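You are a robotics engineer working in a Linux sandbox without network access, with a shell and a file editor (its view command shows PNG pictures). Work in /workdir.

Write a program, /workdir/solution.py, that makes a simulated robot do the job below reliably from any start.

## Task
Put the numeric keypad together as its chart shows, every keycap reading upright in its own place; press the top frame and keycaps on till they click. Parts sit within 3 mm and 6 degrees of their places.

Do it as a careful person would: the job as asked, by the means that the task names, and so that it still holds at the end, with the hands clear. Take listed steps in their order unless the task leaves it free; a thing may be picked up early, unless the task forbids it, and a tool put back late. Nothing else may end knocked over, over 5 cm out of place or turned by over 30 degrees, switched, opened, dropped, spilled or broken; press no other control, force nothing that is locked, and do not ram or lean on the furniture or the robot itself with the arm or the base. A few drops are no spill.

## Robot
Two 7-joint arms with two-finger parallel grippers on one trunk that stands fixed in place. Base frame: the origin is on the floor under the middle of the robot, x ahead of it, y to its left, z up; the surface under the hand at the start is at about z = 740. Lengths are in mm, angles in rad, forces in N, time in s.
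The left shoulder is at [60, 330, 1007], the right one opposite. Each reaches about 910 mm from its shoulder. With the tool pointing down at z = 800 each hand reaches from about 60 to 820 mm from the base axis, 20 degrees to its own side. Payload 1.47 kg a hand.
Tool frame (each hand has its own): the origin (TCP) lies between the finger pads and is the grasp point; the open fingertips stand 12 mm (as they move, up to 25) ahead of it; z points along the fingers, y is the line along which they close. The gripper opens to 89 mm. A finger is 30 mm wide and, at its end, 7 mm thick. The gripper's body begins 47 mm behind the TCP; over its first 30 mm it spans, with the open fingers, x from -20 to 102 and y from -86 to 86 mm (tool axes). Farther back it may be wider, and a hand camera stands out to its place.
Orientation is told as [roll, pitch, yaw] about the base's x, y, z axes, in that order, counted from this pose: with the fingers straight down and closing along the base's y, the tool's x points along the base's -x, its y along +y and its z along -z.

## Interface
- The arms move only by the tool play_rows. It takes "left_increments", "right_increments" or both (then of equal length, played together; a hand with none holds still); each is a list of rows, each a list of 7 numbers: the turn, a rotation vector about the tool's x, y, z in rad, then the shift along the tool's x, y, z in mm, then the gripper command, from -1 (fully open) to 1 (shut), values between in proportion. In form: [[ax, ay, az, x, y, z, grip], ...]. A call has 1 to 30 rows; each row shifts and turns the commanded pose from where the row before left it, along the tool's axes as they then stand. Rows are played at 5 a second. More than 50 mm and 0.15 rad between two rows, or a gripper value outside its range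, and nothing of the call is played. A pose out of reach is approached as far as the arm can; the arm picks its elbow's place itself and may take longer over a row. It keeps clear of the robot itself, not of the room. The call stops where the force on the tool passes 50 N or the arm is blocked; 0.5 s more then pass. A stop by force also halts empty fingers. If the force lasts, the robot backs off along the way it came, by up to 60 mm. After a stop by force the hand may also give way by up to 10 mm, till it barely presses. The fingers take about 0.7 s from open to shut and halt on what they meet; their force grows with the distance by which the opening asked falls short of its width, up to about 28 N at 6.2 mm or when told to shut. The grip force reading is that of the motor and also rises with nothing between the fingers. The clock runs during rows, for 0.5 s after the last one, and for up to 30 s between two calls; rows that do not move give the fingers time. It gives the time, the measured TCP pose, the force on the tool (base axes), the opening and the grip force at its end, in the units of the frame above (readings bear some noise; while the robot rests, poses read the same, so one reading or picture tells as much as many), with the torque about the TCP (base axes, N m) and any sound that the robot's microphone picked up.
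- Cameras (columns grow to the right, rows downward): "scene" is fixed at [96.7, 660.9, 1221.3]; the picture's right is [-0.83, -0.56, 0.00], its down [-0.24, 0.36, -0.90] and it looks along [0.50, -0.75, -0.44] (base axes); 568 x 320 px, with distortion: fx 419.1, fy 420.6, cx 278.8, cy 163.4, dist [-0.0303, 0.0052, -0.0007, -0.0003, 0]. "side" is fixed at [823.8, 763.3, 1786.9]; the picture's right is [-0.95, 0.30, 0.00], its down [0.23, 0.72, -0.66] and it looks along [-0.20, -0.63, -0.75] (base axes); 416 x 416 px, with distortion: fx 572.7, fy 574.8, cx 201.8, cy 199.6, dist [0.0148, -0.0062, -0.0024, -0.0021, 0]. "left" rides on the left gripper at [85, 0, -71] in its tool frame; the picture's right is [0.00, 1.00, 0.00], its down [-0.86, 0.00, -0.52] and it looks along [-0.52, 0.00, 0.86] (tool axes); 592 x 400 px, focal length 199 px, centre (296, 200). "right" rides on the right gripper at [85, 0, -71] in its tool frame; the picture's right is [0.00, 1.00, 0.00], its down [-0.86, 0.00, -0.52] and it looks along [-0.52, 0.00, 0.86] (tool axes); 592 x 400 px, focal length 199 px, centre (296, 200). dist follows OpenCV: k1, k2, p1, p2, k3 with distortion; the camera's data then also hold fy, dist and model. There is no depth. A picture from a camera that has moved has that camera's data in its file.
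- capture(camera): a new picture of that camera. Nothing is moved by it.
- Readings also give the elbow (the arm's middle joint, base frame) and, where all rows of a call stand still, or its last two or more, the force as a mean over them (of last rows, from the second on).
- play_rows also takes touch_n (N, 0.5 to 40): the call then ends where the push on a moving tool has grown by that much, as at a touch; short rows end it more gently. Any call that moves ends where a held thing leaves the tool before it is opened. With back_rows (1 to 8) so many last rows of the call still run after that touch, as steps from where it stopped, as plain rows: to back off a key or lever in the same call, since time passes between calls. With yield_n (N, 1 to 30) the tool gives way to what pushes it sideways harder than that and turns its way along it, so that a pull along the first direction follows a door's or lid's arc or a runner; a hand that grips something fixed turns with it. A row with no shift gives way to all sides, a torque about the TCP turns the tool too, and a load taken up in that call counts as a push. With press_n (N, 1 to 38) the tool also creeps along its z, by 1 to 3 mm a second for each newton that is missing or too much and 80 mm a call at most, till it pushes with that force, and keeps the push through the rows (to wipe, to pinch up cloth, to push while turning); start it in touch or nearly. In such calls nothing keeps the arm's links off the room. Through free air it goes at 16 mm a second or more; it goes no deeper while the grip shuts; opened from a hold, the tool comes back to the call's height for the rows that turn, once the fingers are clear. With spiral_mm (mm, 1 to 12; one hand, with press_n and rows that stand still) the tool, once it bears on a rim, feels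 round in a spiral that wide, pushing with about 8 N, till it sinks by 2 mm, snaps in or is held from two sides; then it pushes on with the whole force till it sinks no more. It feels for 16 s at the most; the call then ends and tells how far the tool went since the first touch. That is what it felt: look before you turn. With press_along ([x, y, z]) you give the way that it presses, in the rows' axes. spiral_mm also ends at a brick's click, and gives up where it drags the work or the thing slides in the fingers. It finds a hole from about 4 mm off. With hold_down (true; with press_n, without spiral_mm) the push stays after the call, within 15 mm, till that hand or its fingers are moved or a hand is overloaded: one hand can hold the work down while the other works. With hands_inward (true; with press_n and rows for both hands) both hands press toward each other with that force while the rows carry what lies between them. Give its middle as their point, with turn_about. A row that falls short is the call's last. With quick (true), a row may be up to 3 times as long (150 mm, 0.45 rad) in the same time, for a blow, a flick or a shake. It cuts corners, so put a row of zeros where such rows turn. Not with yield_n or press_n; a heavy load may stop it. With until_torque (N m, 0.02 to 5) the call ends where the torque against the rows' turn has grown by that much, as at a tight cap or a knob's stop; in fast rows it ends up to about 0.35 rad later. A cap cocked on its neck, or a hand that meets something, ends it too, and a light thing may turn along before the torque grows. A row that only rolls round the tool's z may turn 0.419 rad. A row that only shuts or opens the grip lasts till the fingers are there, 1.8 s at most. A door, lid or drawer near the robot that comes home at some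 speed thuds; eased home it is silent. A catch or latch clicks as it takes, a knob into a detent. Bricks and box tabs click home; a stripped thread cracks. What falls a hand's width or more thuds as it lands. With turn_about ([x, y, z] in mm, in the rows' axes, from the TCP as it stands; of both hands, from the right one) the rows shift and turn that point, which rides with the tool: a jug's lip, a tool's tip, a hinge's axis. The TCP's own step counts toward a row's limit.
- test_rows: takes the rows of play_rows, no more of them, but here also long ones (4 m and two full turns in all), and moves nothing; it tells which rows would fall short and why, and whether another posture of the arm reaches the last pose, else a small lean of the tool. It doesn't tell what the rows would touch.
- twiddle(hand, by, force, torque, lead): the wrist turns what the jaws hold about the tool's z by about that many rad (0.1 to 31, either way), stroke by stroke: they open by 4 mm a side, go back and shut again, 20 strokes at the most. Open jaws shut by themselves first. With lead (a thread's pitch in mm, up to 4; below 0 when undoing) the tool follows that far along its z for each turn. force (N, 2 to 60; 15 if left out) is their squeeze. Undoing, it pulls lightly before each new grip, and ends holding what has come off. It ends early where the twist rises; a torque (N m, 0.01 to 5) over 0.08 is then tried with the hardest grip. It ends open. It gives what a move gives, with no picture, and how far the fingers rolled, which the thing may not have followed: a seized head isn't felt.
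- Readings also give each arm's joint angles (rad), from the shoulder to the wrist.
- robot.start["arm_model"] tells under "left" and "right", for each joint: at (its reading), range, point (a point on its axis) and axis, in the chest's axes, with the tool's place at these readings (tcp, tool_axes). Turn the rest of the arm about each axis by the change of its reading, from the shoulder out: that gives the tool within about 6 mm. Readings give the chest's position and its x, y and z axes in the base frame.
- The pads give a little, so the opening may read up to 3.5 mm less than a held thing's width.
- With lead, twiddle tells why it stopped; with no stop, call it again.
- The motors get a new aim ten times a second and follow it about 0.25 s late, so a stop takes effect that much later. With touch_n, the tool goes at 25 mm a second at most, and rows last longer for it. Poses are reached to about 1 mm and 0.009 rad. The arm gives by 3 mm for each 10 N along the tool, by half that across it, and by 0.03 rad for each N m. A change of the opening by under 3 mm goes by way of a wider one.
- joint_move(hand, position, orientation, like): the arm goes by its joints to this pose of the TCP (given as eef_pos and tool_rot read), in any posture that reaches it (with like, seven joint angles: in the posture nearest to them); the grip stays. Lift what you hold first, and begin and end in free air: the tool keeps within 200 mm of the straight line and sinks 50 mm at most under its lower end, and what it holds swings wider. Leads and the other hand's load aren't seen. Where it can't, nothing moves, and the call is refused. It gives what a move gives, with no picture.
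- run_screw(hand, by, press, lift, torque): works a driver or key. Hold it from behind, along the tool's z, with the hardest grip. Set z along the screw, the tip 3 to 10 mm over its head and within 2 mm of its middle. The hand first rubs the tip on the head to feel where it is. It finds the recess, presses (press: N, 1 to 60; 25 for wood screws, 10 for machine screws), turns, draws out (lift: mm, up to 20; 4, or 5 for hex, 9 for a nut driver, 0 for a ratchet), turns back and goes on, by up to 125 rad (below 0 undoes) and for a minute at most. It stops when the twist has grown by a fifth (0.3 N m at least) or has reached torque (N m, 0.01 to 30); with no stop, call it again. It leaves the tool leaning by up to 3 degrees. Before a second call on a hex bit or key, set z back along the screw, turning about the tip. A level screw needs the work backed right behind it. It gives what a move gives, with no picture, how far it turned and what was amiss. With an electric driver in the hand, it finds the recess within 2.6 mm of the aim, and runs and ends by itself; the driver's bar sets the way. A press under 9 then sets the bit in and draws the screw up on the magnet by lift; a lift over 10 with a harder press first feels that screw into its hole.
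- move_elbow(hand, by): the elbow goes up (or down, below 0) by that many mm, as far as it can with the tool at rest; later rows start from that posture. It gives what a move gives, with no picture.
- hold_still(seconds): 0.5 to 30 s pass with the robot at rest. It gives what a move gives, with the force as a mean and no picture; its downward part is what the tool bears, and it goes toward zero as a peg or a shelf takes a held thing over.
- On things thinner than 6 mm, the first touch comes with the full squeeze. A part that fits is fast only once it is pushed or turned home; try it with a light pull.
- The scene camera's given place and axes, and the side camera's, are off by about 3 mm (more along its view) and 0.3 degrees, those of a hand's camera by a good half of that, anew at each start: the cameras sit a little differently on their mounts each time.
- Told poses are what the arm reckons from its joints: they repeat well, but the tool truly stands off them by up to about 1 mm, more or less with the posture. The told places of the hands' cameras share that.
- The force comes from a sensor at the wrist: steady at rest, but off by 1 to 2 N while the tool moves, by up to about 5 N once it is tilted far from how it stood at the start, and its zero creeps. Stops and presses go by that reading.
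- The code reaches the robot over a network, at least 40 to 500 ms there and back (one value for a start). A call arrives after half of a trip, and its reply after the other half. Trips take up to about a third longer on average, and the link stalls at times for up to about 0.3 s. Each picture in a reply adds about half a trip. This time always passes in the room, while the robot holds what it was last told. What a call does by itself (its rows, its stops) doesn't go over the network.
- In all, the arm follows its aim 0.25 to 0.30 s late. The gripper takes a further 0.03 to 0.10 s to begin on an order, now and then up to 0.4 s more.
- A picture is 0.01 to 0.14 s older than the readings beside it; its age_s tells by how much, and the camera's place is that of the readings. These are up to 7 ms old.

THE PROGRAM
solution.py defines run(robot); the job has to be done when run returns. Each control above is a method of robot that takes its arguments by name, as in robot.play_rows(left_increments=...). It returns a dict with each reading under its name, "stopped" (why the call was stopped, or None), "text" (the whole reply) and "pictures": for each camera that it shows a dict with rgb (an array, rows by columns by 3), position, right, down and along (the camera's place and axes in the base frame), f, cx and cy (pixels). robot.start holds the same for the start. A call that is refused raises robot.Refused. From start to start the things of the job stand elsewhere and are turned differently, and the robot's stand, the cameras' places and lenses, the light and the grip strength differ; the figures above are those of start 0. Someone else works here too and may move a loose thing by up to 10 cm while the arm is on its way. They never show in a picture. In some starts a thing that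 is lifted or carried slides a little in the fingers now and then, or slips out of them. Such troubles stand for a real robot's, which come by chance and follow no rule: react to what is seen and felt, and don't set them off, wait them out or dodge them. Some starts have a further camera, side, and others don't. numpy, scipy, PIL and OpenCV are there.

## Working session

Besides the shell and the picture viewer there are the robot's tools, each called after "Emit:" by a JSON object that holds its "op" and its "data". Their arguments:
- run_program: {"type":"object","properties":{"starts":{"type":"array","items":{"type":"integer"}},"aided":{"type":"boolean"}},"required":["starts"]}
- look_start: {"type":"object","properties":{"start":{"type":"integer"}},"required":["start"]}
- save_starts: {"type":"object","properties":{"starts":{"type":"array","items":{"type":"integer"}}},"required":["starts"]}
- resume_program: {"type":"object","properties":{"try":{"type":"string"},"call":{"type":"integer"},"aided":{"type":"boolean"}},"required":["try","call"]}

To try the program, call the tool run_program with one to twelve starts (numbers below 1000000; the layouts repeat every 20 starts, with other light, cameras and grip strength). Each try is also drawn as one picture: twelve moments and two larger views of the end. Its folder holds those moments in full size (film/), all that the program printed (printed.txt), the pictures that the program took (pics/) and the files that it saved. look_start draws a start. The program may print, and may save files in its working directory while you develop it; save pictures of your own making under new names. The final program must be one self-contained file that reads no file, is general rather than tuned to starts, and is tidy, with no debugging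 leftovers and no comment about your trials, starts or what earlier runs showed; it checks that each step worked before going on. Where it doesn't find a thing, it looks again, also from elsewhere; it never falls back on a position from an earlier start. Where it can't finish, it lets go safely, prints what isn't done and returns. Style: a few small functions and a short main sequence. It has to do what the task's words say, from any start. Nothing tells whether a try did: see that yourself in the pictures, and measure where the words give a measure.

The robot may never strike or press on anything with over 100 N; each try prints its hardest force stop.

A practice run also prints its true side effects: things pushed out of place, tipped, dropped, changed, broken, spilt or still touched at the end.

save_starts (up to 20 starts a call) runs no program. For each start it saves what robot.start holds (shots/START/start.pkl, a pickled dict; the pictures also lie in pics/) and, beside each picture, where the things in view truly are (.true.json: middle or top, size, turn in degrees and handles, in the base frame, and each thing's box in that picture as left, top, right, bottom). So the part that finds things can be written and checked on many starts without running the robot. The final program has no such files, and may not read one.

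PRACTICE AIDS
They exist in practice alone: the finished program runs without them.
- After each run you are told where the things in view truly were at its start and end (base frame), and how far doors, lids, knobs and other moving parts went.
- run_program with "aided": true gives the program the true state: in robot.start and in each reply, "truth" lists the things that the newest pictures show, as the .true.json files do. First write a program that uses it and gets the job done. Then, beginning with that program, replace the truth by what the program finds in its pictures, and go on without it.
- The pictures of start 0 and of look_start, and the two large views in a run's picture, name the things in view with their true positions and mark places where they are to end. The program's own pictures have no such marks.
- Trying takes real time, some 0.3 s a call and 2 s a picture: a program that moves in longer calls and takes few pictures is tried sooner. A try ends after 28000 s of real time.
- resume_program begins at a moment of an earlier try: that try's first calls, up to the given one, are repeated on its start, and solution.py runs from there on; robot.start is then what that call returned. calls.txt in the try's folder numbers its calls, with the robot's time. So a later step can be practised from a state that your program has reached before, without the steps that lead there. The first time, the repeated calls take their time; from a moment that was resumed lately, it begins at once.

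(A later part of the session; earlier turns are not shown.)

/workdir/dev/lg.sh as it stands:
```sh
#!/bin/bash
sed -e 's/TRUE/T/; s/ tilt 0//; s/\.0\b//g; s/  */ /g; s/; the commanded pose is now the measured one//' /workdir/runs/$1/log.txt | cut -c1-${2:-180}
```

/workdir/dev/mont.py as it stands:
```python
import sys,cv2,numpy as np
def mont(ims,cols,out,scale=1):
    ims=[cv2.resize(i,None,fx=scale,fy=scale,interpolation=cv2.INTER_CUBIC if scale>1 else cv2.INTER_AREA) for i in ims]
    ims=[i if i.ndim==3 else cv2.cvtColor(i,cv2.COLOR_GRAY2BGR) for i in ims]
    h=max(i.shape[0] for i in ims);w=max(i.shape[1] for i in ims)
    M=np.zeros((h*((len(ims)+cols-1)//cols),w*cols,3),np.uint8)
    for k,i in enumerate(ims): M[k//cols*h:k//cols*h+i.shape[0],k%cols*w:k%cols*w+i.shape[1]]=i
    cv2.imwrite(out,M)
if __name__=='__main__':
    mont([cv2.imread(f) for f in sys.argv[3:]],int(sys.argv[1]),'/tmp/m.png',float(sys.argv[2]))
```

Emit:
{"op": "run_program", "data": {"starts": [100,103,104,106,109,111,114,117], "aided": true}}

```text
start 100: the program ran to its end; ended at 1971 s after 1061 calls; force stops 0; side effects: none; picture: runs/024_start100/film.png
truly, at the start (base frame, mm): keypad case middle [572.0, -60.0, 749.0], turned -90.0 degrees; switch board middle [554.0, -229.0, 746.0], turned -114.0 degrees; top frame middle [659.0, -402.0, 750.0], turned 108.0 degrees; seven keycap middle [478.0, 57.0, 746.0], turned -103.0 degrees; eight keycap middle [677.0, 76.0, 746.0], turned -29.0 degrees; nine keycap middle [505.0, 244.0, 746.0], turned 69.0 degrees; four keycap middle [546.0, 148.0, 746.0], turned -2.0 degrees; five keycap middle [614.0, 185.0, 746.0], turned -23.0 degrees; six keycap middle [717.0, 7.0, 746.0], turned -80.0 degrees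; one keycap middle [549.0, 76.0, 746.0], turned -32.0 degrees; two keycap middle [571.0, 35.0, 746.0], turned -84.0 degrees; three keycap middle [398.0, 190.0, 746.0], turned -178.0 degrees; zero keycap middle [663.0, 144.0, 746.0], turned -79.0 degrees; plus keycap middle [445.0, -28.0, 746.0], turned 2.0 degrees; equals keycap middle [747.0, 163.0, 746.0], turned -53.0 degrees; enter keycap middle [690.0, -161.0, 746.0], turned -153.0 degrees
truly, at the end (base frame, mm): keypad case middle [572.0, -62.0, 749.0], turned -89.0 degrees; switch board middle [567.0, -63.0, 758.0], turned -89.0 degrees; top frame middle [572.0, -62.0, 765.0], turned -89.0 degrees; seven keycap middle [615.0, -36.0, 767.0], turned -89.0 degrees; eight keycap middle [615.0, -62.0, 767.0], turned -88.0 degrees; nine keycap middle [616.0, -88.0, 767.0], turned -89.0 degrees; four keycap middle [589.0, -36.0, 767.0], turned -89.0 degrees; five keycap middle [589.0, -62.0, 767.0], turned -89.0 degrees; six keycap middle [590.0, -88.0, 767.0], turned -89.0 degrees; one keycap middle [563.0, -37.0, 767.0], turned -89.0 degrees; two keycap middle [563.0, -63.0, 767.0], turned -88.0 degrees; three keycap middle [564.0, -89.0, 767.0], turned -88.0 degrees; zero keycap middle [537.0, -38.0, 767.0], turned -89.0 degrees; plus keycap middle [537.0, -64.0, 767.0], turned -88.0 degrees; equals keycap middle [538.0, -90.0, 767.0], turned -89.0 degrees; enter keycap middle [512.0, -64.0, 767.0], turned -89.0 degrees
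the keypad is together

start 103: the program ran to its end; ended at 1691 s after 1022 calls; force stops 0; side effects: none; picture: runs/024_start103/film.png
truly, at the start (base frame, mm): keypad case middle [591.0, -272.0, 749.0], turned -99.0 degrees; switch board middle [390.0, -432.0, 746.0], turned -174.0 degrees; top frame middle [599.0, -588.0, 750.0], turned 151.0 degrees; seven keycap middle [492.0, -25.0, 746.0], turned 135.0 degrees; eight keycap middle [571.0, -68.0, 746.0], turned 131.0 degrees; nine keycap middle [573.0, -166.0, 746.0], turned -99.0 degrees; four keycap middle [462.0, -121.0, 746.0], turned 23.0 degrees; five keycap middle [583.0, -115.0, 746.0], turned 15.0 degrees; six keycap middle [647.0, -180.0, 746.0], turned 47.0 degrees; one keycap middle [797.0, 29.0, 746.0], turned -44.0 degrees; two keycap middle [648.0, -124.0, 746.0], turned 161.0 degrees; three keycap middle [432.0, -57.0, 746.0], turned 69.0 degrees; zero keycap middle [547.0, 129.0, 746.0], turned 132.0 degrees; plus keycap middle [708.0, 117.0, 746.0], turned 77.0 degrees; equals keycap middle [609.0, 23.0, 746.0], turned -129.0 degrees; enter keycap middle [629.0, -25.0, 746.0], turned -160.0 degrees
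truly, at the end (base frame, mm): keypad case middle [589.0, -275.0, 749.0], turned -100.0 degrees; switch board middle [585.0, -274.0, 758.0], turned -100.0 degrees; top frame middle [589.0, -275.0, 765.0], turned -100.0 degrees; seven keycap middle [637.0, -257.0, 767.0], turned -100.0 degrees; eight keycap middle [632.0, -283.0, 767.0], turned -100.0 degrees; nine keycap middle [627.0, -309.0, 767.0], turned -100.0 degrees; four keycap middle [611.0, -253.0, 767.0], turned -101.0 degrees; five keycap middle [606.0, -278.0, 767.0], turned -101.0 degrees; six keycap middle [602.0, -304.0, 767.0], turned -101.0 degrees; one keycap middle [586.0, -248.0, 767.0], turned -100.0 degrees; two keycap middle [581.0, -274.0, 767.0], turned -101.0 degrees; three keycap middle [576.0, -299.0, 767.0], turned -101.0 degrees; zero keycap middle [560.0, -243.0, 767.0], turned -100.0 degrees; plus keycap middle [555.0, -269.0, 767.0], turned -100.0 degrees; equals keycap middle [551.0, -294.0, 767.0], turned -101.0 degrees; enter keycap middle [530.0, -264.0, 767.0], turned -100.0 degrees
the keypad is together

start 104: the program ran to its end; ended at 4017 s after 2422 calls; force stops 0; side effects: none; picture: runs/024_start104/film.png
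truly, at the start (base frame, mm): keypad case middle [411.0, -314.0, 749.0], turned 83.0 degrees; switch board middle [667.0, -405.0, 746.0], turned 119.0 degrees; top frame middle [638.0, -587.0, 750.0], turned 61.0 degrees; seven keycap middle [753.0, -166.0, 746.0], turned -176.0 degrees; eight keycap middle [563.0, 52.0, 746.0], turned 140.0 degrees; nine keycap middle [493.0, -52.0, 746.0], turned 44.0 degrees; four keycap middle [688.0, 103.0, 746.0], turned -75.0 degrees; five keycap middle [663.0, -186.0, 746.0], turned -117.0 degrees; six keycap middle [712.0, -168.0, 746.0], turned 66.0 degrees; one keycap middle [475.0, -212.0, 746.0], turned 13.0 degrees; two keycap middle [608.0, -135.0, 746.0], turned -5.0 degrees; three keycap middle [737.0, -266.0, 746.0], turned 158.0 degrees; zero keycap middle [819.0, 21.0, 746.0], turned 37.0 degrees; plus keycap middle [474.0, -124.0, 746.0], turned -107.0 degrees; equals keycap middle [554.0, -165.0, 746.0], turned -142.0 degrees; enter keycap middle [675.0, -57.0, 746.0], turned 151.0 degrees
truly, at the end (base frame, mm): keypad case middle [406.0, -311.0, 749.0], turned 81.0 degrees; switch board middle [410.0, -312.0, 758.0], turned 81.0 degrees; top frame middle [406.0, -311.0, 765.0], turned 81.0 degrees; seven keycap middle [358.0, -330.0, 767.0], turned 81.0 degrees; eight keycap middle [403.0, -474.0, 746.0], turned 22.0 degrees; nine keycap middle [489.0, -159.0, 746.0], turned 67.0 degrees; four keycap middle [384.0, -334.0, 767.0], turned 81.0 degrees; five keycap middle [388.0, -309.0, 767.0], turned 81.0 degrees; six keycap middle [337.0, -263.0, 769.0], turned 86.0 degrees; one keycap middle [410.0, -338.0, 767.0], turned 81.0 degrees; two keycap middle [414.0, -313.0, 767.0], turned 82.0 degrees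; three keycap middle [418.0, -287.0, 767.0], turned 81.0 degrees; zero keycap middle [435.0, -342.0, 767.0], turned 81.0 degrees; plus keycap middle [440.0, -317.0, 767.0], turned 81.0 degrees; equals keycap middle [444.0, -291.0, 767.0], turned 81.0 degrees; enter keycap middle [354.0, -281.0, 769.0], turned 81.0 degrees
not done: 8, 9, 6, ENTER, a loose keycap

start 106: the program ran to its end; ended at 2487 s after 1839 calls; force stops 0; side effects: none; picture: runs/024_start106/film.png
truly, at the start (base frame, mm): keypad case middle [657.0, -144.0, 749.0], turned -76.0 degrees; switch board middle [491.0, -293.0, 746.0], turned -89.0 degrees; top frame middle [577.0, -507.0, 750.0], turned 36.0 degrees; seven keycap middle [394.0, 168.0, 746.0], turned 155.0 degrees; eight keycap middle [545.0, 242.0, 746.0], turned 162.0 degrees; nine keycap middle [734.0, 34.0, 746.0], turned -110.0 degrees; four keycap middle [649.0, 24.0, 746.0], turned 6.0 degrees; five keycap middle [526.0, -133.0, 746.0], turned -126.0 degrees; six keycap middle [484.0, -74.0, 746.0], turned -93.0 degrees; one keycap middle [634.0, -47.0, 746.0], turned -104.0 degrees; two keycap middle [378.0, -108.0, 746.0], turned -46.0 degrees; three keycap middle [513.0, 36.0, 746.0], turned -27.0 degrees; zero keycap middle [438.0, -102.0, 746.0], turned 28.0 degrees; plus keycap middle [831.0, 136.0, 746.0], turned 75.0 degrees; equals keycap middle [598.0, 164.0, 746.0], turned -122.0 degrees; enter keycap middle [657.0, 88.0, 746.0], turned -168.0 degrees
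truly, at the end (base frame, mm): keypad case middle [652.0, -141.0, 749.0], turned -78.0 degrees; switch board middle [648.0, -141.0, 758.0], turned -78.0 degrees; top frame middle [652.0, -141.0, 765.0], turned -78.0 degrees; seven keycap middle [689.0, -106.0, 767.0], turned -78.0 degrees; eight keycap middle [695.0, -131.0, 767.0], turned -78.0 degrees; nine keycap middle [700.0, -157.0, 767.0], turned -79.0 degrees; four keycap middle [589.0, -135.0, 760.0], turned 102.0 degrees; five keycap middle [669.0, -137.0, 767.0], turned -78.0 degrees; six keycap middle [675.0, -162.0, 767.0], turned -78.0 degrees; one keycap middle [639.0, -116.0, 767.0], turned -78.0 degrees; two keycap middle [644.0, -142.0, 767.0], turned -78.0 degrees; three keycap middle [649.0, -167.0, 767.0], turned -78.0 degrees; zero keycap middle [613.0, -122.0, 767.0], turned -78.0 degrees; plus keycap middle [618.0, -147.0, 767.0], turned -78.0 degrees; equals keycap middle [624.0, -173.0, 767.0], turned -78.0 degrees; enter keycap middle [453.0, -197.0, 746.0], turned -116.0 degrees
not done: 4, ENTER, a loose keycap

start 109: the program ran to its end; ended at 1776 s after 1182 calls; force stops 0; side effects: none; picture: runs/024_start109/film.png
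truly, at the start (base frame, mm): keypad case middle [698.0, -133.0, 749.0], turned 8.0 degrees; switch board middle [514.0, -287.0, 746.0], turned -84.0 degrees; top frame middle [593.0, -472.0, 750.0], turned 171.0 degrees; seven keycap middle [421.0, 66.0, 746.0], turned -45.0 degrees; eight keycap middle [657.0, 134.0, 746.0], turned 118.0 degrees; nine keycap middle [518.0, 94.0, 746.0], turned -154.0 degrees; four keycap middle [496.0, -181.0, 746.0], turned -168.0 degrees; five keycap middle [403.0, 107.0, 746.0], turned 31.0 degrees; six keycap middle [639.0, -4.0, 746.0], turned 137.0 degrees; one keycap middle [708.0, 212.0, 746.0], turned -88.0 degrees; two keycap middle [733.0, 66.0, 746.0], turned 90.0 degrees; three keycap middle [561.0, -86.0, 746.0], turned 72.0 degrees; zero keycap middle [571.0, -176.0, 746.0], turned -24.0 degrees; plus keycap middle [676.0, 52.0, 746.0], turned -175.0 degrees; equals keycap middle [632.0, 49.0, 746.0], turned -129.0 degrees; enter keycap middle [539.0, 16.0, 746.0], turned 22.0 degrees
truly, at the end (base frame, mm): keypad case middle [696.0, -132.0, 749.0], turned 8.0 degrees; switch board middle [697.0, -136.0, 758.0], turned 8.0 degrees; top frame middle [697.0, -132.0, 765.0], turned 8.0 degrees; seven keycap middle [665.0, -92.0, 767.0], turned 8.0 degrees; eight keycap middle [691.0, -88.0, 767.0], turned 8.0 degrees; nine keycap middle [716.0, -85.0, 767.0], turned 8.0 degrees; four keycap middle [669.0, -118.0, 767.0], turned 8.0 degrees; five keycap middle [694.0, -114.0, 767.0], turned 8.0 degrees; six keycap middle [720.0, -110.0, 767.0], turned 8.0 degrees; one keycap middle [672.0, -143.0, 767.0], turned 8.0 degrees; two keycap middle [698.0, -140.0, 767.0], turned 8.0 degrees; three keycap middle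 [724.0, -136.0, 767.0], turned 8.0 degrees; zero keycap middle [676.0, -169.0, 767.0], turned 8.0 degrees; plus keycap middle [702.0, -165.0, 767.0], turned 8.0 degrees; equals keycap middle [727.0, -162.0, 767.0], turned 9.0 degrees; enter keycap middle [705.0, -191.0, 767.0], turned 8.0 degrees
the keypad is together

start 111: the program ran to its end; ended at 1728 s after 1241 calls; force stops 0; side effects: none; picture: runs/024_start111/film.png
truly, at the start (base frame, mm): keypad case middle [572.0, -210.0, 749.0], turned -90.0 degrees; switch board middle [595.0, -376.0, 746.0], turned -116.0 degrees; top frame middle [534.0, -537.0, 750.0], turned -100.0 degrees; seven keycap middle [693.0, 84.0, 746.0], turned -27.0 degrees; eight keycap middle [688.0, -61.0, 746.0], turned 38.0 degrees; nine keycap middle [480.0, 28.0, 746.0], turned -113.0 degrees; four keycap middle [685.0, -197.0, 746.0], turned 90.0 degrees; five keycap middle [604.0, -25.0, 746.0], turned 22.0 degrees; six keycap middle [425.0, -175.0, 746.0], turned -89.0 degrees; one keycap middle [824.0, 118.0, 746.0], turned -148.0 degrees; two keycap middle [333.0, -157.0, 746.0], turned 38.0 degrees; three keycap middle [482.0, 137.0, 746.0], turned 130.0 degrees; zero keycap middle [560.0, 55.0, 746.0], turned -135.0 degrees; plus keycap middle [582.0, 189.0, 746.0], turned 103.0 degrees; equals keycap middle [707.0, -132.0, 746.0], turned 64.0 degrees; enter keycap middle [544.0, -91.0, 746.0], turned 12.0 degrees
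truly, at the end (base frame, mm): keypad case middle [571.0, -212.0, 749.0], turned -90.0 degrees; switch board middle [566.0, -212.0, 758.0], turned -90.0 degrees; top frame middle [571.0, -212.0, 765.0], turned -90.0 degrees; seven keycap middle [614.0, -186.0, 767.0], turned -90.0 degrees; eight keycap middle [614.0, -212.0, 767.0], turned -90.0 degrees; nine keycap middle [614.0, -238.0, 767.0], turned -91.0 degrees; four keycap middle [588.0, -186.0, 767.0], turned -90.0 degrees; five keycap middle [588.0, -212.0, 767.0], turned -91.0 degrees; six keycap middle [588.0, -238.0, 767.0], turned -90.0 degrees; one keycap middle [562.0, -186.0, 767.0], turned -90.0 degrees; two keycap middle [562.0, -212.0, 767.0], turned -90.0 degrees; three keycap middle [562.0, -238.0, 767.0], turned -90.0 degrees; zero keycap middle [536.0, -186.0, 767.0], turned -90.0 degrees; plus keycap middle [536.0, -212.0, 767.0], turned -90.0 degrees; equals keycap middle [536.0, -238.0, 767.0], turned -91.0 degrees; enter keycap middle [510.0, -212.0, 767.0], turned -90.0 degrees
the keypad is together

start 114: the program ran to its end; ended at 3047 s after 1859 calls; force stops 0; side effects: none; picture: runs/024_start114/film.png
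truly, at the start (base frame, mm): keypad case middle [399.0, -261.0, 749.0], turned 79.0 degrees; switch board middle [565.0, -413.0, 746.0], turned -71.0 degrees; top frame middle [561.0, -640.0, 750.0], turned -45.0 degrees; seven keycap middle [526.0, 53.0, 746.0], turned 134.0 degrees; eight keycap middle [675.0, -123.0, 746.0], turned 108.0 degrees; nine keycap middle [681.0, -362.0, 746.0], turned 129.0 degrees; four keycap middle [405.0, -159.0, 746.0], turned 174.0 degrees; five keycap middle [465.0, 108.0, 746.0], turned -52.0 degrees; six keycap middle [625.0, -145.0, 746.0], turned 52.0 degrees; one keycap middle [540.0, -95.0, 746.0], turned 52.0 degrees; two keycap middle [672.0, -258.0, 746.0], turned 90.0 degrees; three keycap middle [492.0, -70.0, 746.0], turned -46.0 degrees; zero keycap middle [714.0, 95.0, 746.0], turned -69.0 degrees; plus keycap middle [694.0, -64.0, 746.0], turned 179.0 degrees; equals keycap middle [555.0, -182.0, 746.0], turned -160.0 degrees; enter keycap middle [568.0, -284.0, 746.0], turned 57.0 degrees
truly, at the end (base frame, mm): keypad case middle [398.0, -261.0, 749.0], turned 79.0 degrees; switch board middle [403.0, -262.0, 758.0], turned 79.0 degrees; top frame middle [398.0, -261.0, 765.0], turned 78.0 degrees; seven keycap middle [351.0, -278.0, 767.0], turned 79.0 degrees; eight keycap middle [356.0, -252.0, 767.0], turned 79.0 degrees; nine keycap middle [361.0, -227.0, 767.0], turned 78.0 degrees; four keycap middle [376.0, -283.0, 767.0], turned 81.0 degrees; five keycap middle [381.0, -257.0, 767.0], turned 79.0 degrees; six keycap middle [386.0, -232.0, 767.0], turned 78.0 degrees; one keycap middle [402.0, -288.0, 767.0], turned 79.0 degrees; two keycap middle [407.0, -262.0, 767.0], turned 78.0 degrees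; three keycap middle [412.0, -237.0, 767.0], turned 79.0 degrees; zero keycap middle [408.0, -263.0, 779.0], turned 62.0 degrees; plus keycap middle [432.0, -268.0, 767.0], turned 78.0 degrees; equals keycap middle [437.0, -242.0, 767.0], turned 78.0 degrees; enter keycap middle [458.0, -273.0, 767.0], turned 79.0 degrees
not done: 2, 0

start 117: the program ran to its end; ended at 1451 s after 1011 calls; force stops 0; side effects: none; picture: runs/024_start117/film.png
truly, at the start (base frame, mm): keypad case middle [638.0, -37.0, 749.0], turned -66.0 degrees; switch board middle [600.0, -231.0, 746.0], turned -60.0 degrees; top frame middle [685.0, -443.0, 750.0], turned 176.0 degrees; seven keycap middle [590.0, 246.0, 746.0], turned -10.0 degrees; eight keycap middle [660.0, 252.0, 746.0], turned -97.0 degrees; nine keycap middle [396.0, -10.0, 746.0], turned 129.0 degrees; four keycap middle [444.0, -97.0, 746.0], turned 23.0 degrees; five keycap middle [594.0, 156.0, 746.0], turned -136.0 degrees; six keycap middle [357.0, 96.0, 746.0], turned 178.0 degrees; one keycap middle [658.0, 91.0, 746.0], turned -114.0 degrees; two keycap middle [480.0, 218.0, 746.0], turned 116.0 degrees; three keycap middle [421.0, 34.0, 746.0], turned -111.0 degrees; zero keycap middle [702.0, 183.0, 746.0], turned 142.0 degrees; plus keycap middle [501.0, 88.0, 746.0], turned 17.0 degrees; equals keycap middle [506.0, 174.0, 746.0], turned -121.0 degrees; enter keycap middle [419.0, 188.0, 746.0], turned 14.0 degrees
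truly, at the end (base frame, mm): keypad case middle [637.0, -38.0, 749.0], turned -65.0 degrees; switch board middle [634.0, -40.0, 758.0], turned -65.0 degrees; top frame middle [637.0, -38.0, 765.0], turned -65.0 degrees; seven keycap middle [667.0, 4.0, 767.0], turned -65.0 degrees; eight keycap middle [677.0, -20.0, 767.0], turned -65.0 degrees; nine keycap middle [688.0, -43.0, 767.0], turned -65.0 degrees; four keycap middle [643.0, -7.0, 767.0], turned -65.0 degrees; five keycap middle [654.0, -31.0, 767.0], turned -65.0 degrees; six keycap middle [665.0, -54.0, 767.0], turned -65.0 degrees; one keycap middle [619.0, -18.0, 767.0], turned -65.0 degrees; two keycap middle [630.0, -42.0, 767.0], turned -65.0 degrees; three keycap middle [641.0, -65.0, 767.0], turned -65.0 degrees; zero keycap middle [596.0, -29.0, 767.0], turned -65.0 degrees; plus keycap middle [607.0, -53.0, 767.0], turned -64.0 degrees; equals keycap middle [617.0, -76.0, 767.0], turned -66.0 degrees; enter keycap middle [583.0, -63.0, 767.0], turned -65.0 degrees
the keypad is together
```

```bash
cd /workdir/dev; grep -c DROPPED ../runs/024*/log.txt | cut -d: -f2 | tr '\n' ' '; grep -E "UNFLIP|fell short|blocked|'pop|NOKEY" ../runs/024*/log.txt | cut -c13-120 | awk -F: '{c[$1]++; if (c[$1]<4) print}'; cat ../runs/024*/log.txt | grep PRINT | cut -d' ' -f4- | sed 's/row [0-9]*//' | cut -c1-70| sort | uniq -c; F='PRINT|DROPPED|oblong|stray|MOVED|pop|set_down'; ./lg.sh 024_start104 140 | grep -E "$F" | grep -A12 -E "DROPPED (6|ENTER)" | head -34; echo; ./lg.sh 024_start106 140 | grep -E "$F" | grep -A12 -E "DROPPED 4"; echo;  ./lg.sh 024_start114 140 | grep -E "$F" | grep -A14 -E "DROPPED 0"
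```

```text
8 9 10 7 7 13 9 7 start100/log.txt:[53 103s] UNFLIP [ 2.06 -0.03 -2.18  1.93 -0.02  1.19 -1.68] [ 0.3  -0.05 -0.17  1.94 -0.01
start103/log.txt:[670 1113s] NOKEYPAD 90
start104/log.txt:[1040 1782s]   call right {'touch_n': 4} (368.7,-280.2,805.8|171.7,-0.2,-0.1) F [-0.4  0.  
start104/log.txt:[1345 2265s] UNFLIP [ 2.76 -0.31 -2.38  2.23 -0.34  0.71  1.03] [ 0.21 -0.05 -0.08  1.94 -0
start104/log.txt:[1456 2445s] UNFLIP [ 2.73 -0.32 -2.35  2.24 -0.35  0.7   1.04] [ 0.23 -0.05 -0.09  1.94 -0
start106/log.txt:[428 614s]   call right {} (586.2,-146.4,789.8|-164.8,0.3,-0.1) F [ 0.7 -2.2  4. ] [-0.11 -
start109/log.txt:[884 1329s] NOKEYPAD 119
start109/log.txt:[894 1345s]   call right {'press_n': 18, 'yield_n': 2} (692.3,-87.2,792.9|-82.5,0.1,1.5) F 
start109/log.txt:[1047 1569s] UNFLIP [ 2.7   0.01 -2.42  2.55  0.01  0.59  0.81] [ 0.13 -0.04  0.    1.94  0
start114/log.txt:[659 1184s]   call right {'touch_n': 2} (354.3,-251.9,793.1|168.8,-0.1,0.2) F [0.3 0.2 0.6]
      1 not done: 2, 0
      1 not done: 4, ENTER, a loose keycap
      1 not done: 8, 9, 6, ENTER, a loose keycap
      1 setback: 4 did not go home
      1 setback: 7 did not go home
      6 setback: 8 did not go home
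     14 setback: 9 did not go home
     14 setback: ENTER did not go home
      5 setback: a keycap has left its place
     70 setback: emulated
      1 setback: no room to take a fallen keycap
      1 setback: stopped in  (left hand): the held thing left the tool; the co
      7 setback: stopped in  (right hand): the held thing left the tool; the c
      1 setback: switch board did not go home
      1 setback: the fingers met something beside a fallen keycap
     10 setback: the fingers met something beside a stray keycap
     17 setback: the fingers missed a stray keycap
      1 setback: the top frame is not where it seemed to be
      5 the keypad is together
[330 585s] DROPPED 6 T [344, -265, 769] 95 tilt 180
[330 585s] PRINT setback: emulated
[336 593s] oblong 52 (353.4,-269.7,740|173.3,0,0) (16.999980926513672, 23.00002098083496)
[341 610s] PRINT setback: the fingers met something beside a stray keycap
[347 618s] oblong 53 (355.6,-270.6,740|173.3,0,0) (20.000022888183594, 24.000028610229492)
[351 631s] PRINT setback: the fingers met something beside a stray keycap
[357 637s] oblong 54 (355.4,-270.5,740|173.3,0,0) (20.000032424926758, 24.000017166137695)
[363 653s] PRINT setback: the fingers missed a stray keycap
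[369 659s] oblong 55 (352.9,-270.1,740|172.5,0,0) (12.00002670288086, 16.00002670288086)
[373 673s] PRINT setback: the fingers met something beside a stray keycap
[379 681s] oblong 56 (351.9,-270.6,740|172.5,0,0) (11.00002670288086, 15.00002384185791)
[384 697s] PRINT setback: the fingers met something beside a stray keycap
[465 825s] PRINT setback: 7 did not go home
--
[811 1416s] DROPPED ENTER T [360, -285, 770] 93 tilt 8
[811 1416s] PRINT setback: emulated
[817 1422s] oblong 110 (363.8,-289.6,740|175.7,0,0) (37.05202102661133, 66.28153991699219)
[823 1437s] PRINT setback: the fingers missed a stray keycap
[829 1444s] oblong 111 (360.9,-289.2,740|171.9,0,0) (35.00001525878906, 64.0000228881836)
[835 1458s] PRINT setback: the fingers missed a stray keycap
[841 1465s] oblong 112 (359,-289.2,740|171.9,0,0) (39.00001907348633, 65.00001525878906)
[847 1479s] PRINT setback: the fingers missed a stray keycap
[853 1485s] oblong 113 (360.2,-289.4,740|171.9,0,0) (39.000022888183594, 65.00003051757812)
[859 1499s] PRINT setback: the fingers missed a stray keycap
[865 1506s] oblong 114 (359.8,-289.4,740|171.9,0,0) (39.00002670288086, 65.0000228881836)
[871 1520s] PRINT setback: the fingers missed a stray keycap
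[942 1632s] PRINT setback: 9 did not go home

[416 592s] DROPPED 4 T [592, -142, 760] 104 tilt 180
[416 592s] PRINT setback: emulated
[422 600s] oblong 61 (594.2,-142.3,740|104.8,0,0) (19.000028610229492, 20.000045776367188)
[428 614s] call right {} (586.2,-146.4,789.8|-164.8,0.3,-0.1) F [ 0.7 -2.2 4. ] [-0.11 -0.07] op 0 18.5 None {'heard': 'pop'}
[428 614s] PRINT setback: the fingers missed a stray keycap
[434 622s] oblong 62 (593.1,-141.3,740|-165.4,0,0) (18.000043869018555, 19.000030517578125)
[440 638s] PRINT setback: the fingers missed a stray keycap
[446 645s] oblong 63 (592.8,-139.7,740|-75.8,0,0) (19.000022888183594, 19.00005531311035)
[452 661s] PRINT setback: the fingers missed a stray keycap
[458 673s] oblong 64 (592.9,-139.2,740|-166.4,0,0) (19.00005340576172, 20.000017166137695)
[464 690s] PRINT setback: the fingers missed a stray keycap
[470 697s] oblong 65 (591.9,-137.6,740|-166.8,0,0) (18.000024795532227, 19.00002098083496)
[476 713s] PRINT setback: the fingers missed a stray keycap

[994 1757s] DROPPED 0 T [405, -266, 779] 60
[994 1757s] PRINT setback: emulated
[1000 1764s] oblong 135 (399.3,-272,740|-101,0,0) (14.999999046325684, 17.000017166137695)
[1005 1773s] PRINT setback: the fingers met something beside a stray keycap
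[1011 1779s] oblong 136 (400.1,-273,740|-101,0,0) (16.000024795532227, 17.000024795532227)
[1016 1789s] PRINT setback: the fingers met something beside a stray keycap
[1022 1795s] oblong 137 (400.4,-273.1,740|-11,0,0) (15.000025749206543, 16.000022888183594)
[1027 1804s] PRINT setback: the fingers met something beside a stray keycap
[1033 1811s] oblong 138 (401.2,-272.1,740|-101,0,0) (16.000022888183594, 16.00003433227539)
[1038 1820s] PRINT setback: the fingers met something beside a stray keycap
[1044 1827s] oblong 139 (401.3,-272.1,740|-11,0,0) (14.000029563903809, 16.00002670288086)
[1049 1837s] PRINT setback: the fingers met something beside a stray keycap
[1058 1847s] PRINT setback: a keycap has left its place
[1074 1870s] PRINT setback: a keycap has left its place
[1556 2592s] oblong 245 (595,433.5,740|-180,0,0) (45.99999237060547, 96.99998474121094)
```

```bash
cd /workdir/dev; cat dv.py; cat > /tmp/c.py <<'E'
import cv2,sys,numpy as np
ims=[cv2.resize(cv2.imread(f)[120:350,170:420],None,fx=1.7,fy=1.7,interpolation=cv2.INTER_CUBIC) for f in sys.argv[1:]]
cv2.imwrite('/tmp/m.png',np.vstack([np.hstack(ims[i:i+3]) for i in range(0,len(ims),3)]))
E
R=../runs/024_start; python3 /tmp/c.py ${R}104/v052.png ${R}104/v110.png ${R}106/v061.png ${R}114/v135.png ../runs/022_start5/v039.png ${R}104/v114.png
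```

```text
import pickle,cv2,numpy as np,glob
from mont import mont
import main as M
np.set_printoptions(precision=3,suppress=True,linewidth=200)
def rd(run): return sorted(glob.glob(f'/workdir/runs/{run}'))[-1]
def loadv(run,n):
    f=f'{rd(run)}/v{n:03}'; d=pickle.load(open(f+'.pkl','rb')); d['picture']['rgb']=cv2.imread(f+'.png')[...,::-1].copy()
    v=M.View(d['picture'],d['mount'],d['tool'],d['opening']); v.d=d; return v
def top(v,pose,w,h,res,z=0):
    xs=(np.arange(int(w*res))+.5)/res-w/2; ys=h/2-(np.arange(int(h*res))+.5)/res
    X,Y=np.meshgrid(xs,ys)
    uv=v.project(M.placed(pose,np.stack([X,Y,np.full_like(X,z)],-1)))
    return np.clip(cv2.remap(v.rgb,np.float32(uv),None,cv2.INTER_CUBIC),0,255).astype(np.uint8)[...,::-1].copy()
NAMES = dict(zip([*'0123456789+=','ENTER'], [n + ' keycap' for n in 'zero one two three four five six seven eight nine plus equals enter'.split()]))
```

View /tmp/m.png

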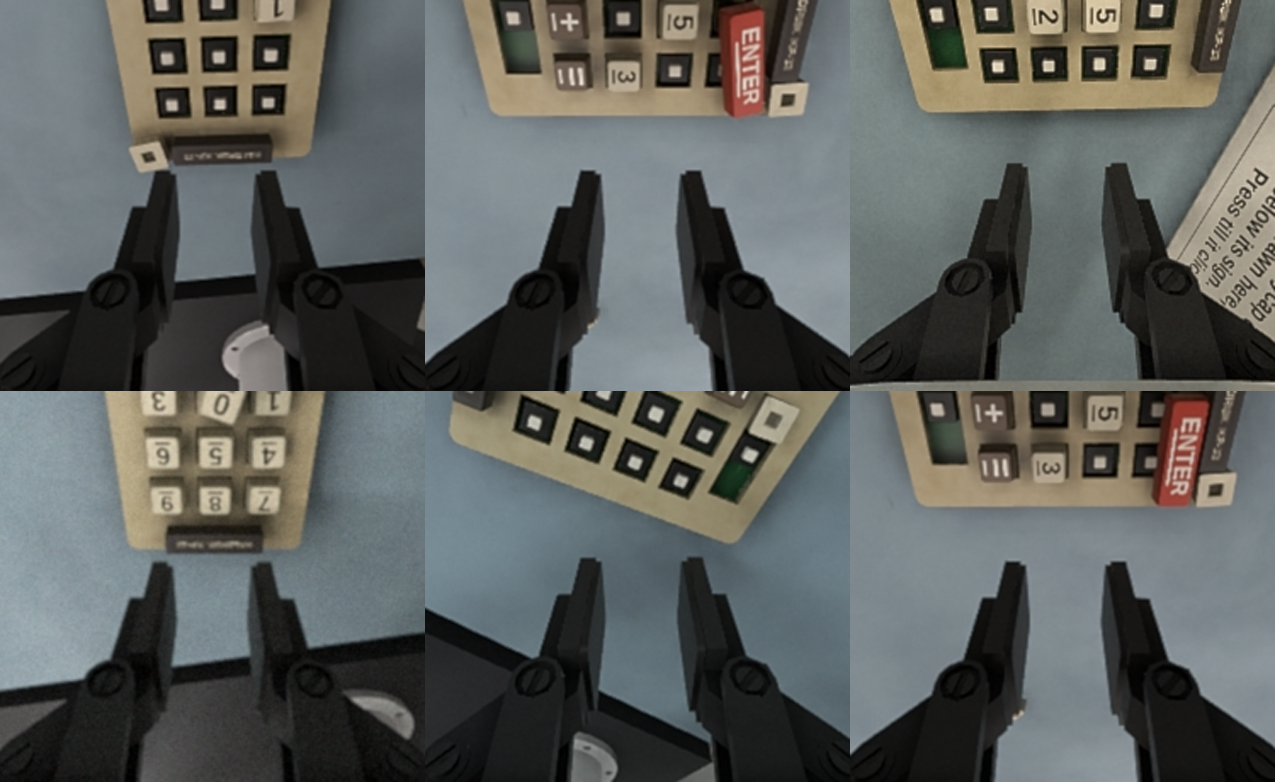

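```bash
cd /workdir/dev; for r in ../runs/024*; do b=$(basename $r); ./lg.sh $b 170 | grep -v elbow | grep -B7 -E "(board|: 4) did not go home" | sed "s/^/${b:9} /"; done; for r in ../runs/0{19,22,24}*; do b=$(basename $r); ./lg.sh $b 130 | grep -B2 "PRINT.*held thing left" | grep MOVED | sed "s/^/${b:9} /"; done; ./lg.sh 024_start109 170 | awk -F'[][ ]' '$2>=880 && $2<=900'; ./lg.sh 024_start114 170 | awk -F'[][ ]' '$2>=650 && $2<=668'
```

```text
100 [81 166s] picked right switch board [ 3 66 0 0 0] tool (576.5,-50.5,818.4|-178.2,0.8,-3.9) op 65.9 26 T [569, -50, 802] -88 tilt 4
100 [84 169s] edges 15 case (570.7,-59.9,740|-89.7,-0,0) off [-0.01 -0. -0.04] [ 0.05 -0. 0. ] 0.68
100 [87 173s] edges 16 switch board (566.3,-60,778.8|-90,0.4,-0.7) off [ 0.2 0.77 -0.19] [-0.42 0.53 -0.63] 0.91
100 [87 173s] held 16 switch board (8.8,-0.8,-23.2|89.6,0.5,-0.6) op 65.9 case (570.7,-59.9,740|-89.7,0,0)
100 [90 179s] insert switch board h=4.5 op 65.9 seat (566.7,-60,752|-89.7,0,0) T [569, -59, 763] -90
100 [93 184s] insert switch board h=5.3 op 65.9 seat (566.7,-60,752|-89.7,0,0) T [567, -61, 764] -89
100 [96 188s] insert switch board h=5 op 65.9 seat (566.7,-60,752|-89.7,0,0) T [568, -61, 764] -89
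100 [97 189s] PRINT setback: switch board did not go home
114 [703 1260s] inplace 99 5 9:0.85/0.9 8:0.88/1.2
114 [720 1285s] survey 12 14
114 [723 1290s] read 104 [ 602. -259. 740.] -> 4 (600.6,-256.9,740|147,0,0) 0.953 T [602, -260, 746] 147
114 [730 1303s] picked right 4 [ 1 17 0 0 0] tool (600.6,-256.9,811.1|-123,0,0) op 16 28.3 T [602, -260, 786] 147 tilt 1
114 [733 1307s] held 105 4 (-0.2,0.3,-31.1|-90,0,0) 0.97 op 16 case (397.8,-259.4,740|78.7,0,0)
114 [735 1311s] call right {'touch_n': 4} (375.2,-282.2,805|168.7,-0.3,0.2) F [0.6 0.3 0.8] [-0.04 0.12] op 0 22.4 stopped in row 2 (right hand): the held thing left the tool
114 [735 1311s] insert 4 h=12.9 op 0 seat (375.4,-281.5,761|78.7,0,0) T [375, -283, 768] 81
114 [735 1311s] PRINT setback: 4 did not go home
12 [665 968s] MOVED seven keycap [428, -459, 786] -66 -> [454, -417, 746] -64 0 hand (539.1,-280.4,811.2|-169.9,-0.1,0.1)
12 [891 1284s] MOVED enter keycap [633, 134, 786] -71 -> [581, 106, 746] -76 0 hand (418.9,33.6,811.4|91.4,0.2,-0.2)
13 [70 119s] MOVED top frame [403, -464, 790] 1 -> [434, -398, 750] -22 0 hand (549.1,-240.6,814.4|123.5,-0.1,0.4)
18 [827 1191s] MOVED two keycap [620, -276, 787] 141 -> [552, -202, 746] 118 0 hand (534.2,-312,811.7|-109.2,-0.1,0.3)
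18 [2092 2866s] MOVED nine keycap [629, -316, 786] -45 -> [612, -315, 746] -37 0 hand (524.9,-293.4,811.7|-95.1,-0.2,-0.3)
13 [798 1170s] MOVED seven keycap [619, -321, 786] -136 -> [606, -237, 749] -41 95 hand (615.8,-133.7,810.2|-179.3,0,0.2)
18 [269 389s] MOVED plus keycap [610, -136, 786] -40 -> [593, -162, 746] -33 0 hand (507.6,-285.3,812.6|-91.9,-0.1,0.2)
106 [128 197s] MOVED top frame [577, -507, 791] 36 -> [625, -327, 750] -26 0 hand (719.2,-158.1,814.1|120.5,-0.3,0.4)
106 [335 485s] MOVED six keycap [485, -74, 786] -91 -> [689, -36, 749] 114 93 hand (572.2,-116.5,811.6|95.7,0.5,0.1)
106 [528 792s] MOVED three keycap [512, 35, 786] -27 -> [546, -15, 746] -40 0 hand (634.6,-146,812.9|-71.3,-0.2,-0.1)
109 [676 1027s] MOVED one keycap [709, 213, 786] -89 -> [701, 213, 746] -88 0 hand (531.8,215.2,812|107,0.4,-0.2)
[881 1326s] picked right 8 [ 3 17 0 0 0] tool (533.4,-135.5,811.1|-21.7,0,0) op 16.9 21 T [534, -137, 786] 68 tilt 1
[884 1329s] edges 119 keypad (695.3,-125.1,755.1|7.4,-0,-0) off [-0.01 0.07 0.06] [-0.02 -0. -0.01] 0.41
[884 1329s] NOKEYPAD 119
[887 1332s] held 120 8 (0.4,-0.7,-31.1|90,0,0) 0.99 op 16.6 case (696.1,-131.7,740|7.4,0,0)
[891 1338s] insert 8 h=2.8 op 16.6 seat (690.5,-88.4,761|7.4,0,0) T [692, -88, 768] 8 tilt 7
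[892 1341s] call right {'press_n': 11, 'yield_n': 2} (692.3,-87.1,792.8|-82.5,0.1,0.8) F [-2.5 -0.2 11.5] [-0.17 0.19] op 16.6 20.9 None 
[894 1345s] call right {'press_n': 18, 'yield_n': 2} (692.3,-87.2,792.9|-82.5,0.1,1.5) F [-0.8 0.3 17.7] [-0.14 0.08] op 16.6 21.1 None {'heard': 'pop'}
[895 1346s] call right {'touch_n': 2} (691.5,-87.5,792.6|-82.5,0.1,1.5) F [-1. -0.4 1.8] [-0.15 0.14] op 16.6 20.5 touch {'heard': 'snap'}
[900 1353s] inplace 121 11 0:0.88/0.2 ENTER:0.81/0.4
[651 1171s] picked right 8 [ 1 17 0 0 0] tool (673.5,-121.1,811.1|-161.3,0,0) op 16 27.8 T [675, -124, 786] 109 tilt 1
[654 1175s] held 95 8 (-0.5,0.4,-31.1|-90,0,0) 0.98 op 16 case (397.9,-259.5,740|78.9,0,0)
[657 1180s] insert 8 h=2.1 op 16 seat (355,-251.1,761|78.9,0,0) T [356, -252, 768] 79 tilt 1
[658 1183s] call right {'press_n': 11, 'yield_n': 2} (355.1,-251.4,793|168.7,-0.1,0.2) F [-2. -2.3 12.8] [-0.12 0.16] op 16 28.5 None {'heard': 'snap'}
[659 1184s] call right {'touch_n': 2} (354.3,-251.9,793.1|168.8,-0.1,0.2) F [0.3 0.2 0.6] [0.01 0.07] op 16 27.5 touch {'heard': 'pop'}
[665 1191s] inplace 96 5 9:0.86/0.6 8:0.85/1.1
[668 1197s] read 97 [536.95 -96.46 740. ] -> 1 (538.6,-92.9,740|52.2,0,0) 0.957 T [540, -95, 746] 52
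```

```bash
cd /workdir/dev; for r in ../runs/0{22,24}*; do echo $(basename $r) $(grep inplace $r/log.txt | grep -oE "[A-Z0-9+=]+:[-0-9.]+/[0-9.]+" | sort -t: -k2 | head -5) "|" $(grep -m1 mount $r/log.txt | cut -d' ' -f3- ) "| read" $(grep " read " $r/log.txt | grep -oE "\) 0\.[0-9]{3}" | cut -c3- | sort | awk '$1>0.74 && $1<0.92' | tr '\n' ' ' | cut -c1-150); done
```

```text
022_start13 ENTER:0.86/0.2 ENTER:0.87/0.2 ENTER:0.87/0.6 ENTER:0.88/0.4 ENTER:0.89/0.1 | mount [-0.61 -1.66 -0.61] [0.28 1.22 0.66] (571.6,-160.4,740.0|-89.8,0.0,0.0) 0.08 | read 0.763 0.772
022_start15 | mount [-0.39 0.23 -0.8 ] [2.66 2.51 1.51] (586.9,-118.4,740.0|-89.5,0.0,0.0) 0.15 | read 0.743
022_start18 | mount [1.11 1.5 0.51] [ 2.34 -1.41 -0.81] (463.9,-329.1,740.0|11.4,0.0,0.0) 0.18 | read 0.760 0.763 0.763 0.763 0.768 0.769
022_start2 | mount [-0.27 -0.7 -2.06] [ 2.18 -1.72 -1.19] (573.0,-159.1,740.0|-90.1,0.0,0.0) 0.13 | read 0.761 0.761 0.763 0.771 0.776
022_start5 0:0.90/0.2 | mount [-0.75 1.29 1.7 ] [-0.26 -1.15 -0.72] (407.4,-159.2,740.0|16.4,0.0,0.0) 0.09 | read 0.876
022_start7 | mount [ 0.97 1.74 -2.93] [-1.05 0.15 0.24] (553.5,-128.7,740.0|177.7,0.0,0.0) 0.11 | read 0.760 0.761 0.764
024_start100 ENTER:0.82/0.1 ENTER:0.82/0.2 ENTER:0.84/0.0 ENTER:0.84/0.2 ENTER:0.84/0.3 | mount [ 0.03 -0.04 -0.63] [2.18 1.42 0.88] (570.6,-59.9,740.0|-89.9,0.0,0.0) 0.12 | read 0.760 0.780
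024_start103 | mount [-0.33 0.02 -3.83] [ 1.46 -0.27 -0.18] (590.3,-271.5,740.0|-98.9,0.0,0.0) 0.09 | read 0.761 0.762 0.764 0.766 0.769 0.776 0.777 0.778 0.782
024_start104 7:0.89/0.0 7:0.90/0.9 | mount [-0.53 -0.06 0.53] [-0.56 0.56 0.33] (411.8,-314.4,740.0|82.7,0.0,0.0) 0.09 | read 0.761 0.761 0.762 0.763 0.763 0.765 0.766 0.769 0.769 0.769 0.770 0.770 0.771 0.772 0.772 0.773 0.773 0.773 0.775 0.775 0.777 0.780 0.780 0.780 0.781
024_start106 | mount [-1.06 2.01 -0.95] [ 1.66 -1.92 -1.14] (656.2,-145.3,740.0|-76.2,0.0,0.0) 0.12 | read 0.760 0.765 0.767 0.773
024_start109 ENTER:0.81/0.4 ENTER:0.82/0.2 7:0.87/0.2 7:0.88/0.1 7:0.88/0.1 | mount [ 1.2 0.05 -4.5 ] [1.83 0.8 0.58] (697.1,-131.9,740.0|7.8,0.0,0.0) 0.14 | read 0.785 0.909 0.909
024_start111 | mount [ 0.71 1.14 -1.25] [ 5.79 -0.37 -0.16] (570.8,-210.8,740.0|-90.1,0.0,0.0) 0.11 | read 0.762 0.764 0.764 0.766 0.767 0.768 0.769 0.782 0.789
024_start114 7:0.83/0.1 9:0.84/0.0 9:0.84/0.1 8:0.84/0.4 9:0.84/0.5 | mount [ 0.97 -0.06 -2.4 ] [0.88 1.57 1.02] (397.9,-259.6,740.0|79.2,0.0,0.0) 0.12 | read 0.808 0.831 0.835 0.836 0.838 0.840 0.842 0.845 0.846 0.847 0.847 0.847 0.849 0.849 0.852 0.853 0.858 0.872 0.916
024_start117 ENTER:0.84/0.2 1:0.87/0.2 0:0.88/0.1 0:0.88/0.1 6:0.89/0.0 | mount [1.5 1.63 2.96] [ 2.84 -0.75 -0.36] (637.4,-37.1,740.0|-65.4,0.0,0.0) 0.12 | read 0.773 0.839 0.897 0.906
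```

```bash
cd /workdir/dev; for b in 024_start114 024_start117 024_start109 022_start5; do ./lg.sh $b 150 | grep " read " | grep -E "\) 0\.(8[0-9]|9[01])[0-9]" | awk 'NR<=3||NR%6==0' | sed "s/^/${b:9} /"; done; sed -n '/    def turn_over/,$p' main.py; sed -n '/^def changes/,/^def solve/p' main.py
```

```text
114 [741 1318s] read 106 [ 375.79 -281.87 761. ] -> 4 (374.6,-281.4,761|81.2,0,0) 0.916 T [375, -283, 768] 81
114 [1062 1851s] read 142 [ 348.43 -277.27 761. ] -> 7 (348.3,-277.3,761|79.4,0,0) 0.852 T [349, -278, 767] 78
114 [1070 1866s] read 142 [ 404.44 -261.7 761. ] -> 0 (403.4,-263,761|59.1,0,0) 0.853 T [407, -264, 779] 59
114 [1216 2096s] read 160 [ 349.4 -276.37 761. ] -> 7 (349.5,-276.4,761|77.7,0,0) 0.872 T [350, -278, 767] 79
114 [1474 2474s] read 224 [ 405.54 -260.92 761. ] -> 0 (407.2,-264.6,761|62.6,0,0) 0.838 T [408, -263, 779] 62
114 [1760 2900s] read 297 [ 405.46 -261.11 761. ] -> 0 (407,-264.8,761|62.4,0,0) 0.847 T [408, -263, 779] 62
117 [164 242s] read 28 [639.59 -64.76 761. ] -> 4 (640.8,-64.8,761|-69.7,0,0) 0.906 T [641, -65, 767] -70 tilt 7
117 [802 1172s] read 100 [581.32 -63.77 761. ] -> ENTER (581.1,-63.9,761|-64.8,0,0) 0.839 T [582, -64, 767] -65
117 [980 1410s] read 124 [581.43 -64.03 761. ] -> ENTER (581.2,-64.1,761|-64.7,0,0) 0.897 T [582, -64, 767] -65
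109 [472 714s] read 66 [ 703.26 -191.63 761. ] -> ENTER (703.3,-191.8,761|7.5,0,0) 0.909 T [704, -192, 767] 7
109 [684 1037s] read 92 [ 703.1 -191.37 761. ] -> ENTER (703.1,-191.6,761|7.5,0,0) 0.909 T [704, -192, 767] 7
5 [928 1554s] read 121 [654.8 139.69 740. ] -> ENTER (653,140.5,740|-174.6,0,0) 0.876 T [650, 139, 746] -175
    def turn_over(self, arm, view, spot):
        """Turn a fallen keycap towards upright, or first bring it to where there is room; give its new place."""
        own = [patch for patch in patches(*self.without_keypad(view).things_near(spot, 10), 3)
               if np.linalg.norm((patch - spot)[:, :2], axis=1).min() < 5]
        if not own:
            return None
        pose, width, length = oblong(max(own, key=len))
        if width > 26:  # it touches something, so its own outline does not show
            pose, width, length = level(*spot), 20, 20
        part = Part("a fallen keycap", (width, length, 18), hold=(0, 0, 6.2))
        grid, things = view.things_near(spot, 10)
        beside = (abs((grid - pose[:3]) @ rotation(pose).as_matrix()) > np.array(part.size) / 2 + 2).any(2)
        obstacles = grid[things & beside]
        grip = self.choose_grip(arm, part, pose, [Grip(0, length, -20, 3.5, -0.35)], obstacles)
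        self.pick(arm, part, pose, grip or self.choose_grip(arm, part, pose, rough_grips(part), obstacles))
        if grip:  # its broader side, which faces the hand, is to be its foot
            arm.held = carried(np.r_[6, 0, 9, 0, -1.25, 0], ORIGIN, arm.held)
        return self.put_away(arm)

    def arm_for(self, spot):
        right, left = (np.linalg.norm((spot - SHOULDER[side])[:2]) for side in ("right", "left"))
        return self.right if right < max(712, left) else self.left

    def handle_spot(self, spot):
        """Read what lies at a spot and fit it, or else make it easier to fit and give its new place."""
        arm = self.arm_for(spot)
        self.visits.append(spot)
        view = self.look_at(arm, spot, 72)
        sign, pose, score = read_keycap(view, spot)
        part = KEYCAPS[sign]
        if score < LEGIBLE or part in self.done:
            return None if self.untouched[self.table.distances(spot) < 3].any() else self.turn_over(arm, view, spot)
        self.untouched &= self.table.distances(pose) > 35
        view.hide(placed(pose, corners(part.size)))
        grid, things = view.things_near(pose, 6)
        grip = self.choose_grip(arm, part, pose, part.grips, grid[things], True) if arm is self.right else None
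        if grip:
            return self.fit_keycap(part, pose, grip)
        self.pick(arm, part, pose, self.choose_grip(arm, part, pose, rough_grips(part), grid[things]))
        return self.put_away(arm)

    def fit_keycaps(self):
        """Work through the small things on the map from right to left; places tried before come later."""
        def rank(spot):
            tries = sum(np.linalg.norm(spot - visit) < 15 for visit in self.visits)
            return spot[1] + 200 * tries + 300 * (self.arm_for(spot) is self.left)
        if self.untouched is None:
            self.untouched = self.table.busy & (self.table.distances(self.case) > 130)
        spots, moved = sorted(self.table.small_things(), key=rank), []
        for _ in range(40):
            queue = spots if spots and len(moved) < len(self.missing()) else moved
            place = self.handle_spot(queue.pop(0)) if queue else None
            moved += [] if place is None else [place[:3]]

    def take_off(self, patch):
        """Lift a stray keycap off the keypad. The fingers stay above the fitted ones unless there is room."""
        arm, (pose, _, length) = self.right, oblong(patch)
        part = Part("a stray keycap", (18, 54 if length > 42 else 18, 12), hold=(0, 0, 1))
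        for height, obstacles in ((22.5, self.raised_points()), (33, NOTHING)):
            pose[2] = TABLE + height
            grip = self.choose_grip(arm, part, pose, rough_grips(part, ()), obstacles)
            if grip:
                break
        self.pick(arm, part, pose, grip, slack=8.5)
        self.put_away(arm)

    def empty_slot(self, part):
        """Pull out what has sunk into a keycap's place, with the jaws narrow enough to pass its neighbours."""
        arm, seat, grips = self.right, self.seat(part), [grip._replace(width=grip.width - 9) for grip in part.grips]
        self.pick(arm, part, seat, self.choose_grip(arm, part, seat, grips, to_seat=True), slack=4)
        self.put_away(arm)

    def clear_keypad(self):
        """Compare the keypad with its last sight: press on a keycap that fell into its place, take off any other."""
        arm, (before, case, fitted) = self.use(self.right), self.last_sight
        arm.jaws(27)
        arm.travel(carried(before.tool, case, self.case), self.table)
        view = arm.look()
        self.measure_keypad(view)
        for part in self.missing():
            sign, pose, score = read_keycap(view, self.seat(part), 3)
            sunk = [score > LEGIBLE and self.in_place(part, pose + turn * QUARTER) for turn in range(4)]
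            if sunk[0] and sign == part.name:
                self.push(part)
                self.done.append(part)
            elif any(sunk):
                return self.empty_slot(part)
        for part in set(self.fitted_keycaps()) - set(fitted):
            view.hide(placed(self.seat(part), corners(part.size)))
        strays = [patch for patch in changes((before, case), (view, self.case)) if len(patch) < 2500]
        self.clearings += 1
        if strays and self.clearings <= 5:
            self.take_off(max(strays, key=len))

    def attempt(self, step):
        """Run a step; after a setback, put down what a hand still holds and lift the hands."""
        try:
            step()
        except self.setbacks as setback:
            print("setback:", setback)
            for arm in (self.left, self.right):
                self.free_hand(arm)

    def free_hand(self, arm):
        with suppress(*self.setbacks):
            if arm.holds():
                arm.rise()
                self.put_away(arm)
        if arm.holds():
            arm.lower(arm.aim - (CARRY + 15) * UP, 3)
        if arm.part or arm.aim[2] < TABLE + CARRY + 30:
            arm.let_go(4)

    def work(self):
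        """Look over the table and do all that is left to do."""
        if self.case is None or FRAME not in self.done:
            self.survey()
        if self.case is None:
            self.find_keypad()
        for part in (BOARD, FRAME):
            if part not in self.done:
                self.fit_plate(part)
        if self.last_sight:
            self.clear_keypad()
        self.survey(self.inspect())
        self.fit_keycaps()
        self.press_again()


def run(robot):
    job, progress = Job(robot), []
    while job.undone() and progress.count(len(job.done)) < PATIENCE:
        progress.append(len(job.done))
        job.attempt(job.work)
    job.right.park()
    job.left.park()
    print("not done: " + ", ".join(job.undone()) if job.undone() else "the keypad is together")
def changes(before, after):
    """The patches in which the keypad differs between two sights, each a view and the case's pose."""
    grid = lattice(np.arange(-52, 53), np.arange(-82, 83), 31)
    shades, clear = [], []
    for view, case in (before, after):
        shades.append(np.log(view.sample(cv2.GaussianBlur(view.rgb, (0, 0), 1.0), placed(case, grid)) + 20))
        clear.append(view.sample(view.clear, placed(case, grid)) > 0.99)
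    change = shades[1] - shades[0]
    changed = (abs(change - np.median(change, (0, 1))).max(2) > 0.17) & clear[0] & clear[1]
    return patches(placed(after[1], grid), ndimage.grey_closing(ndimage.grey_opening(changed, 2), 5), 8)


def solve_mount(views, poses, height):
```

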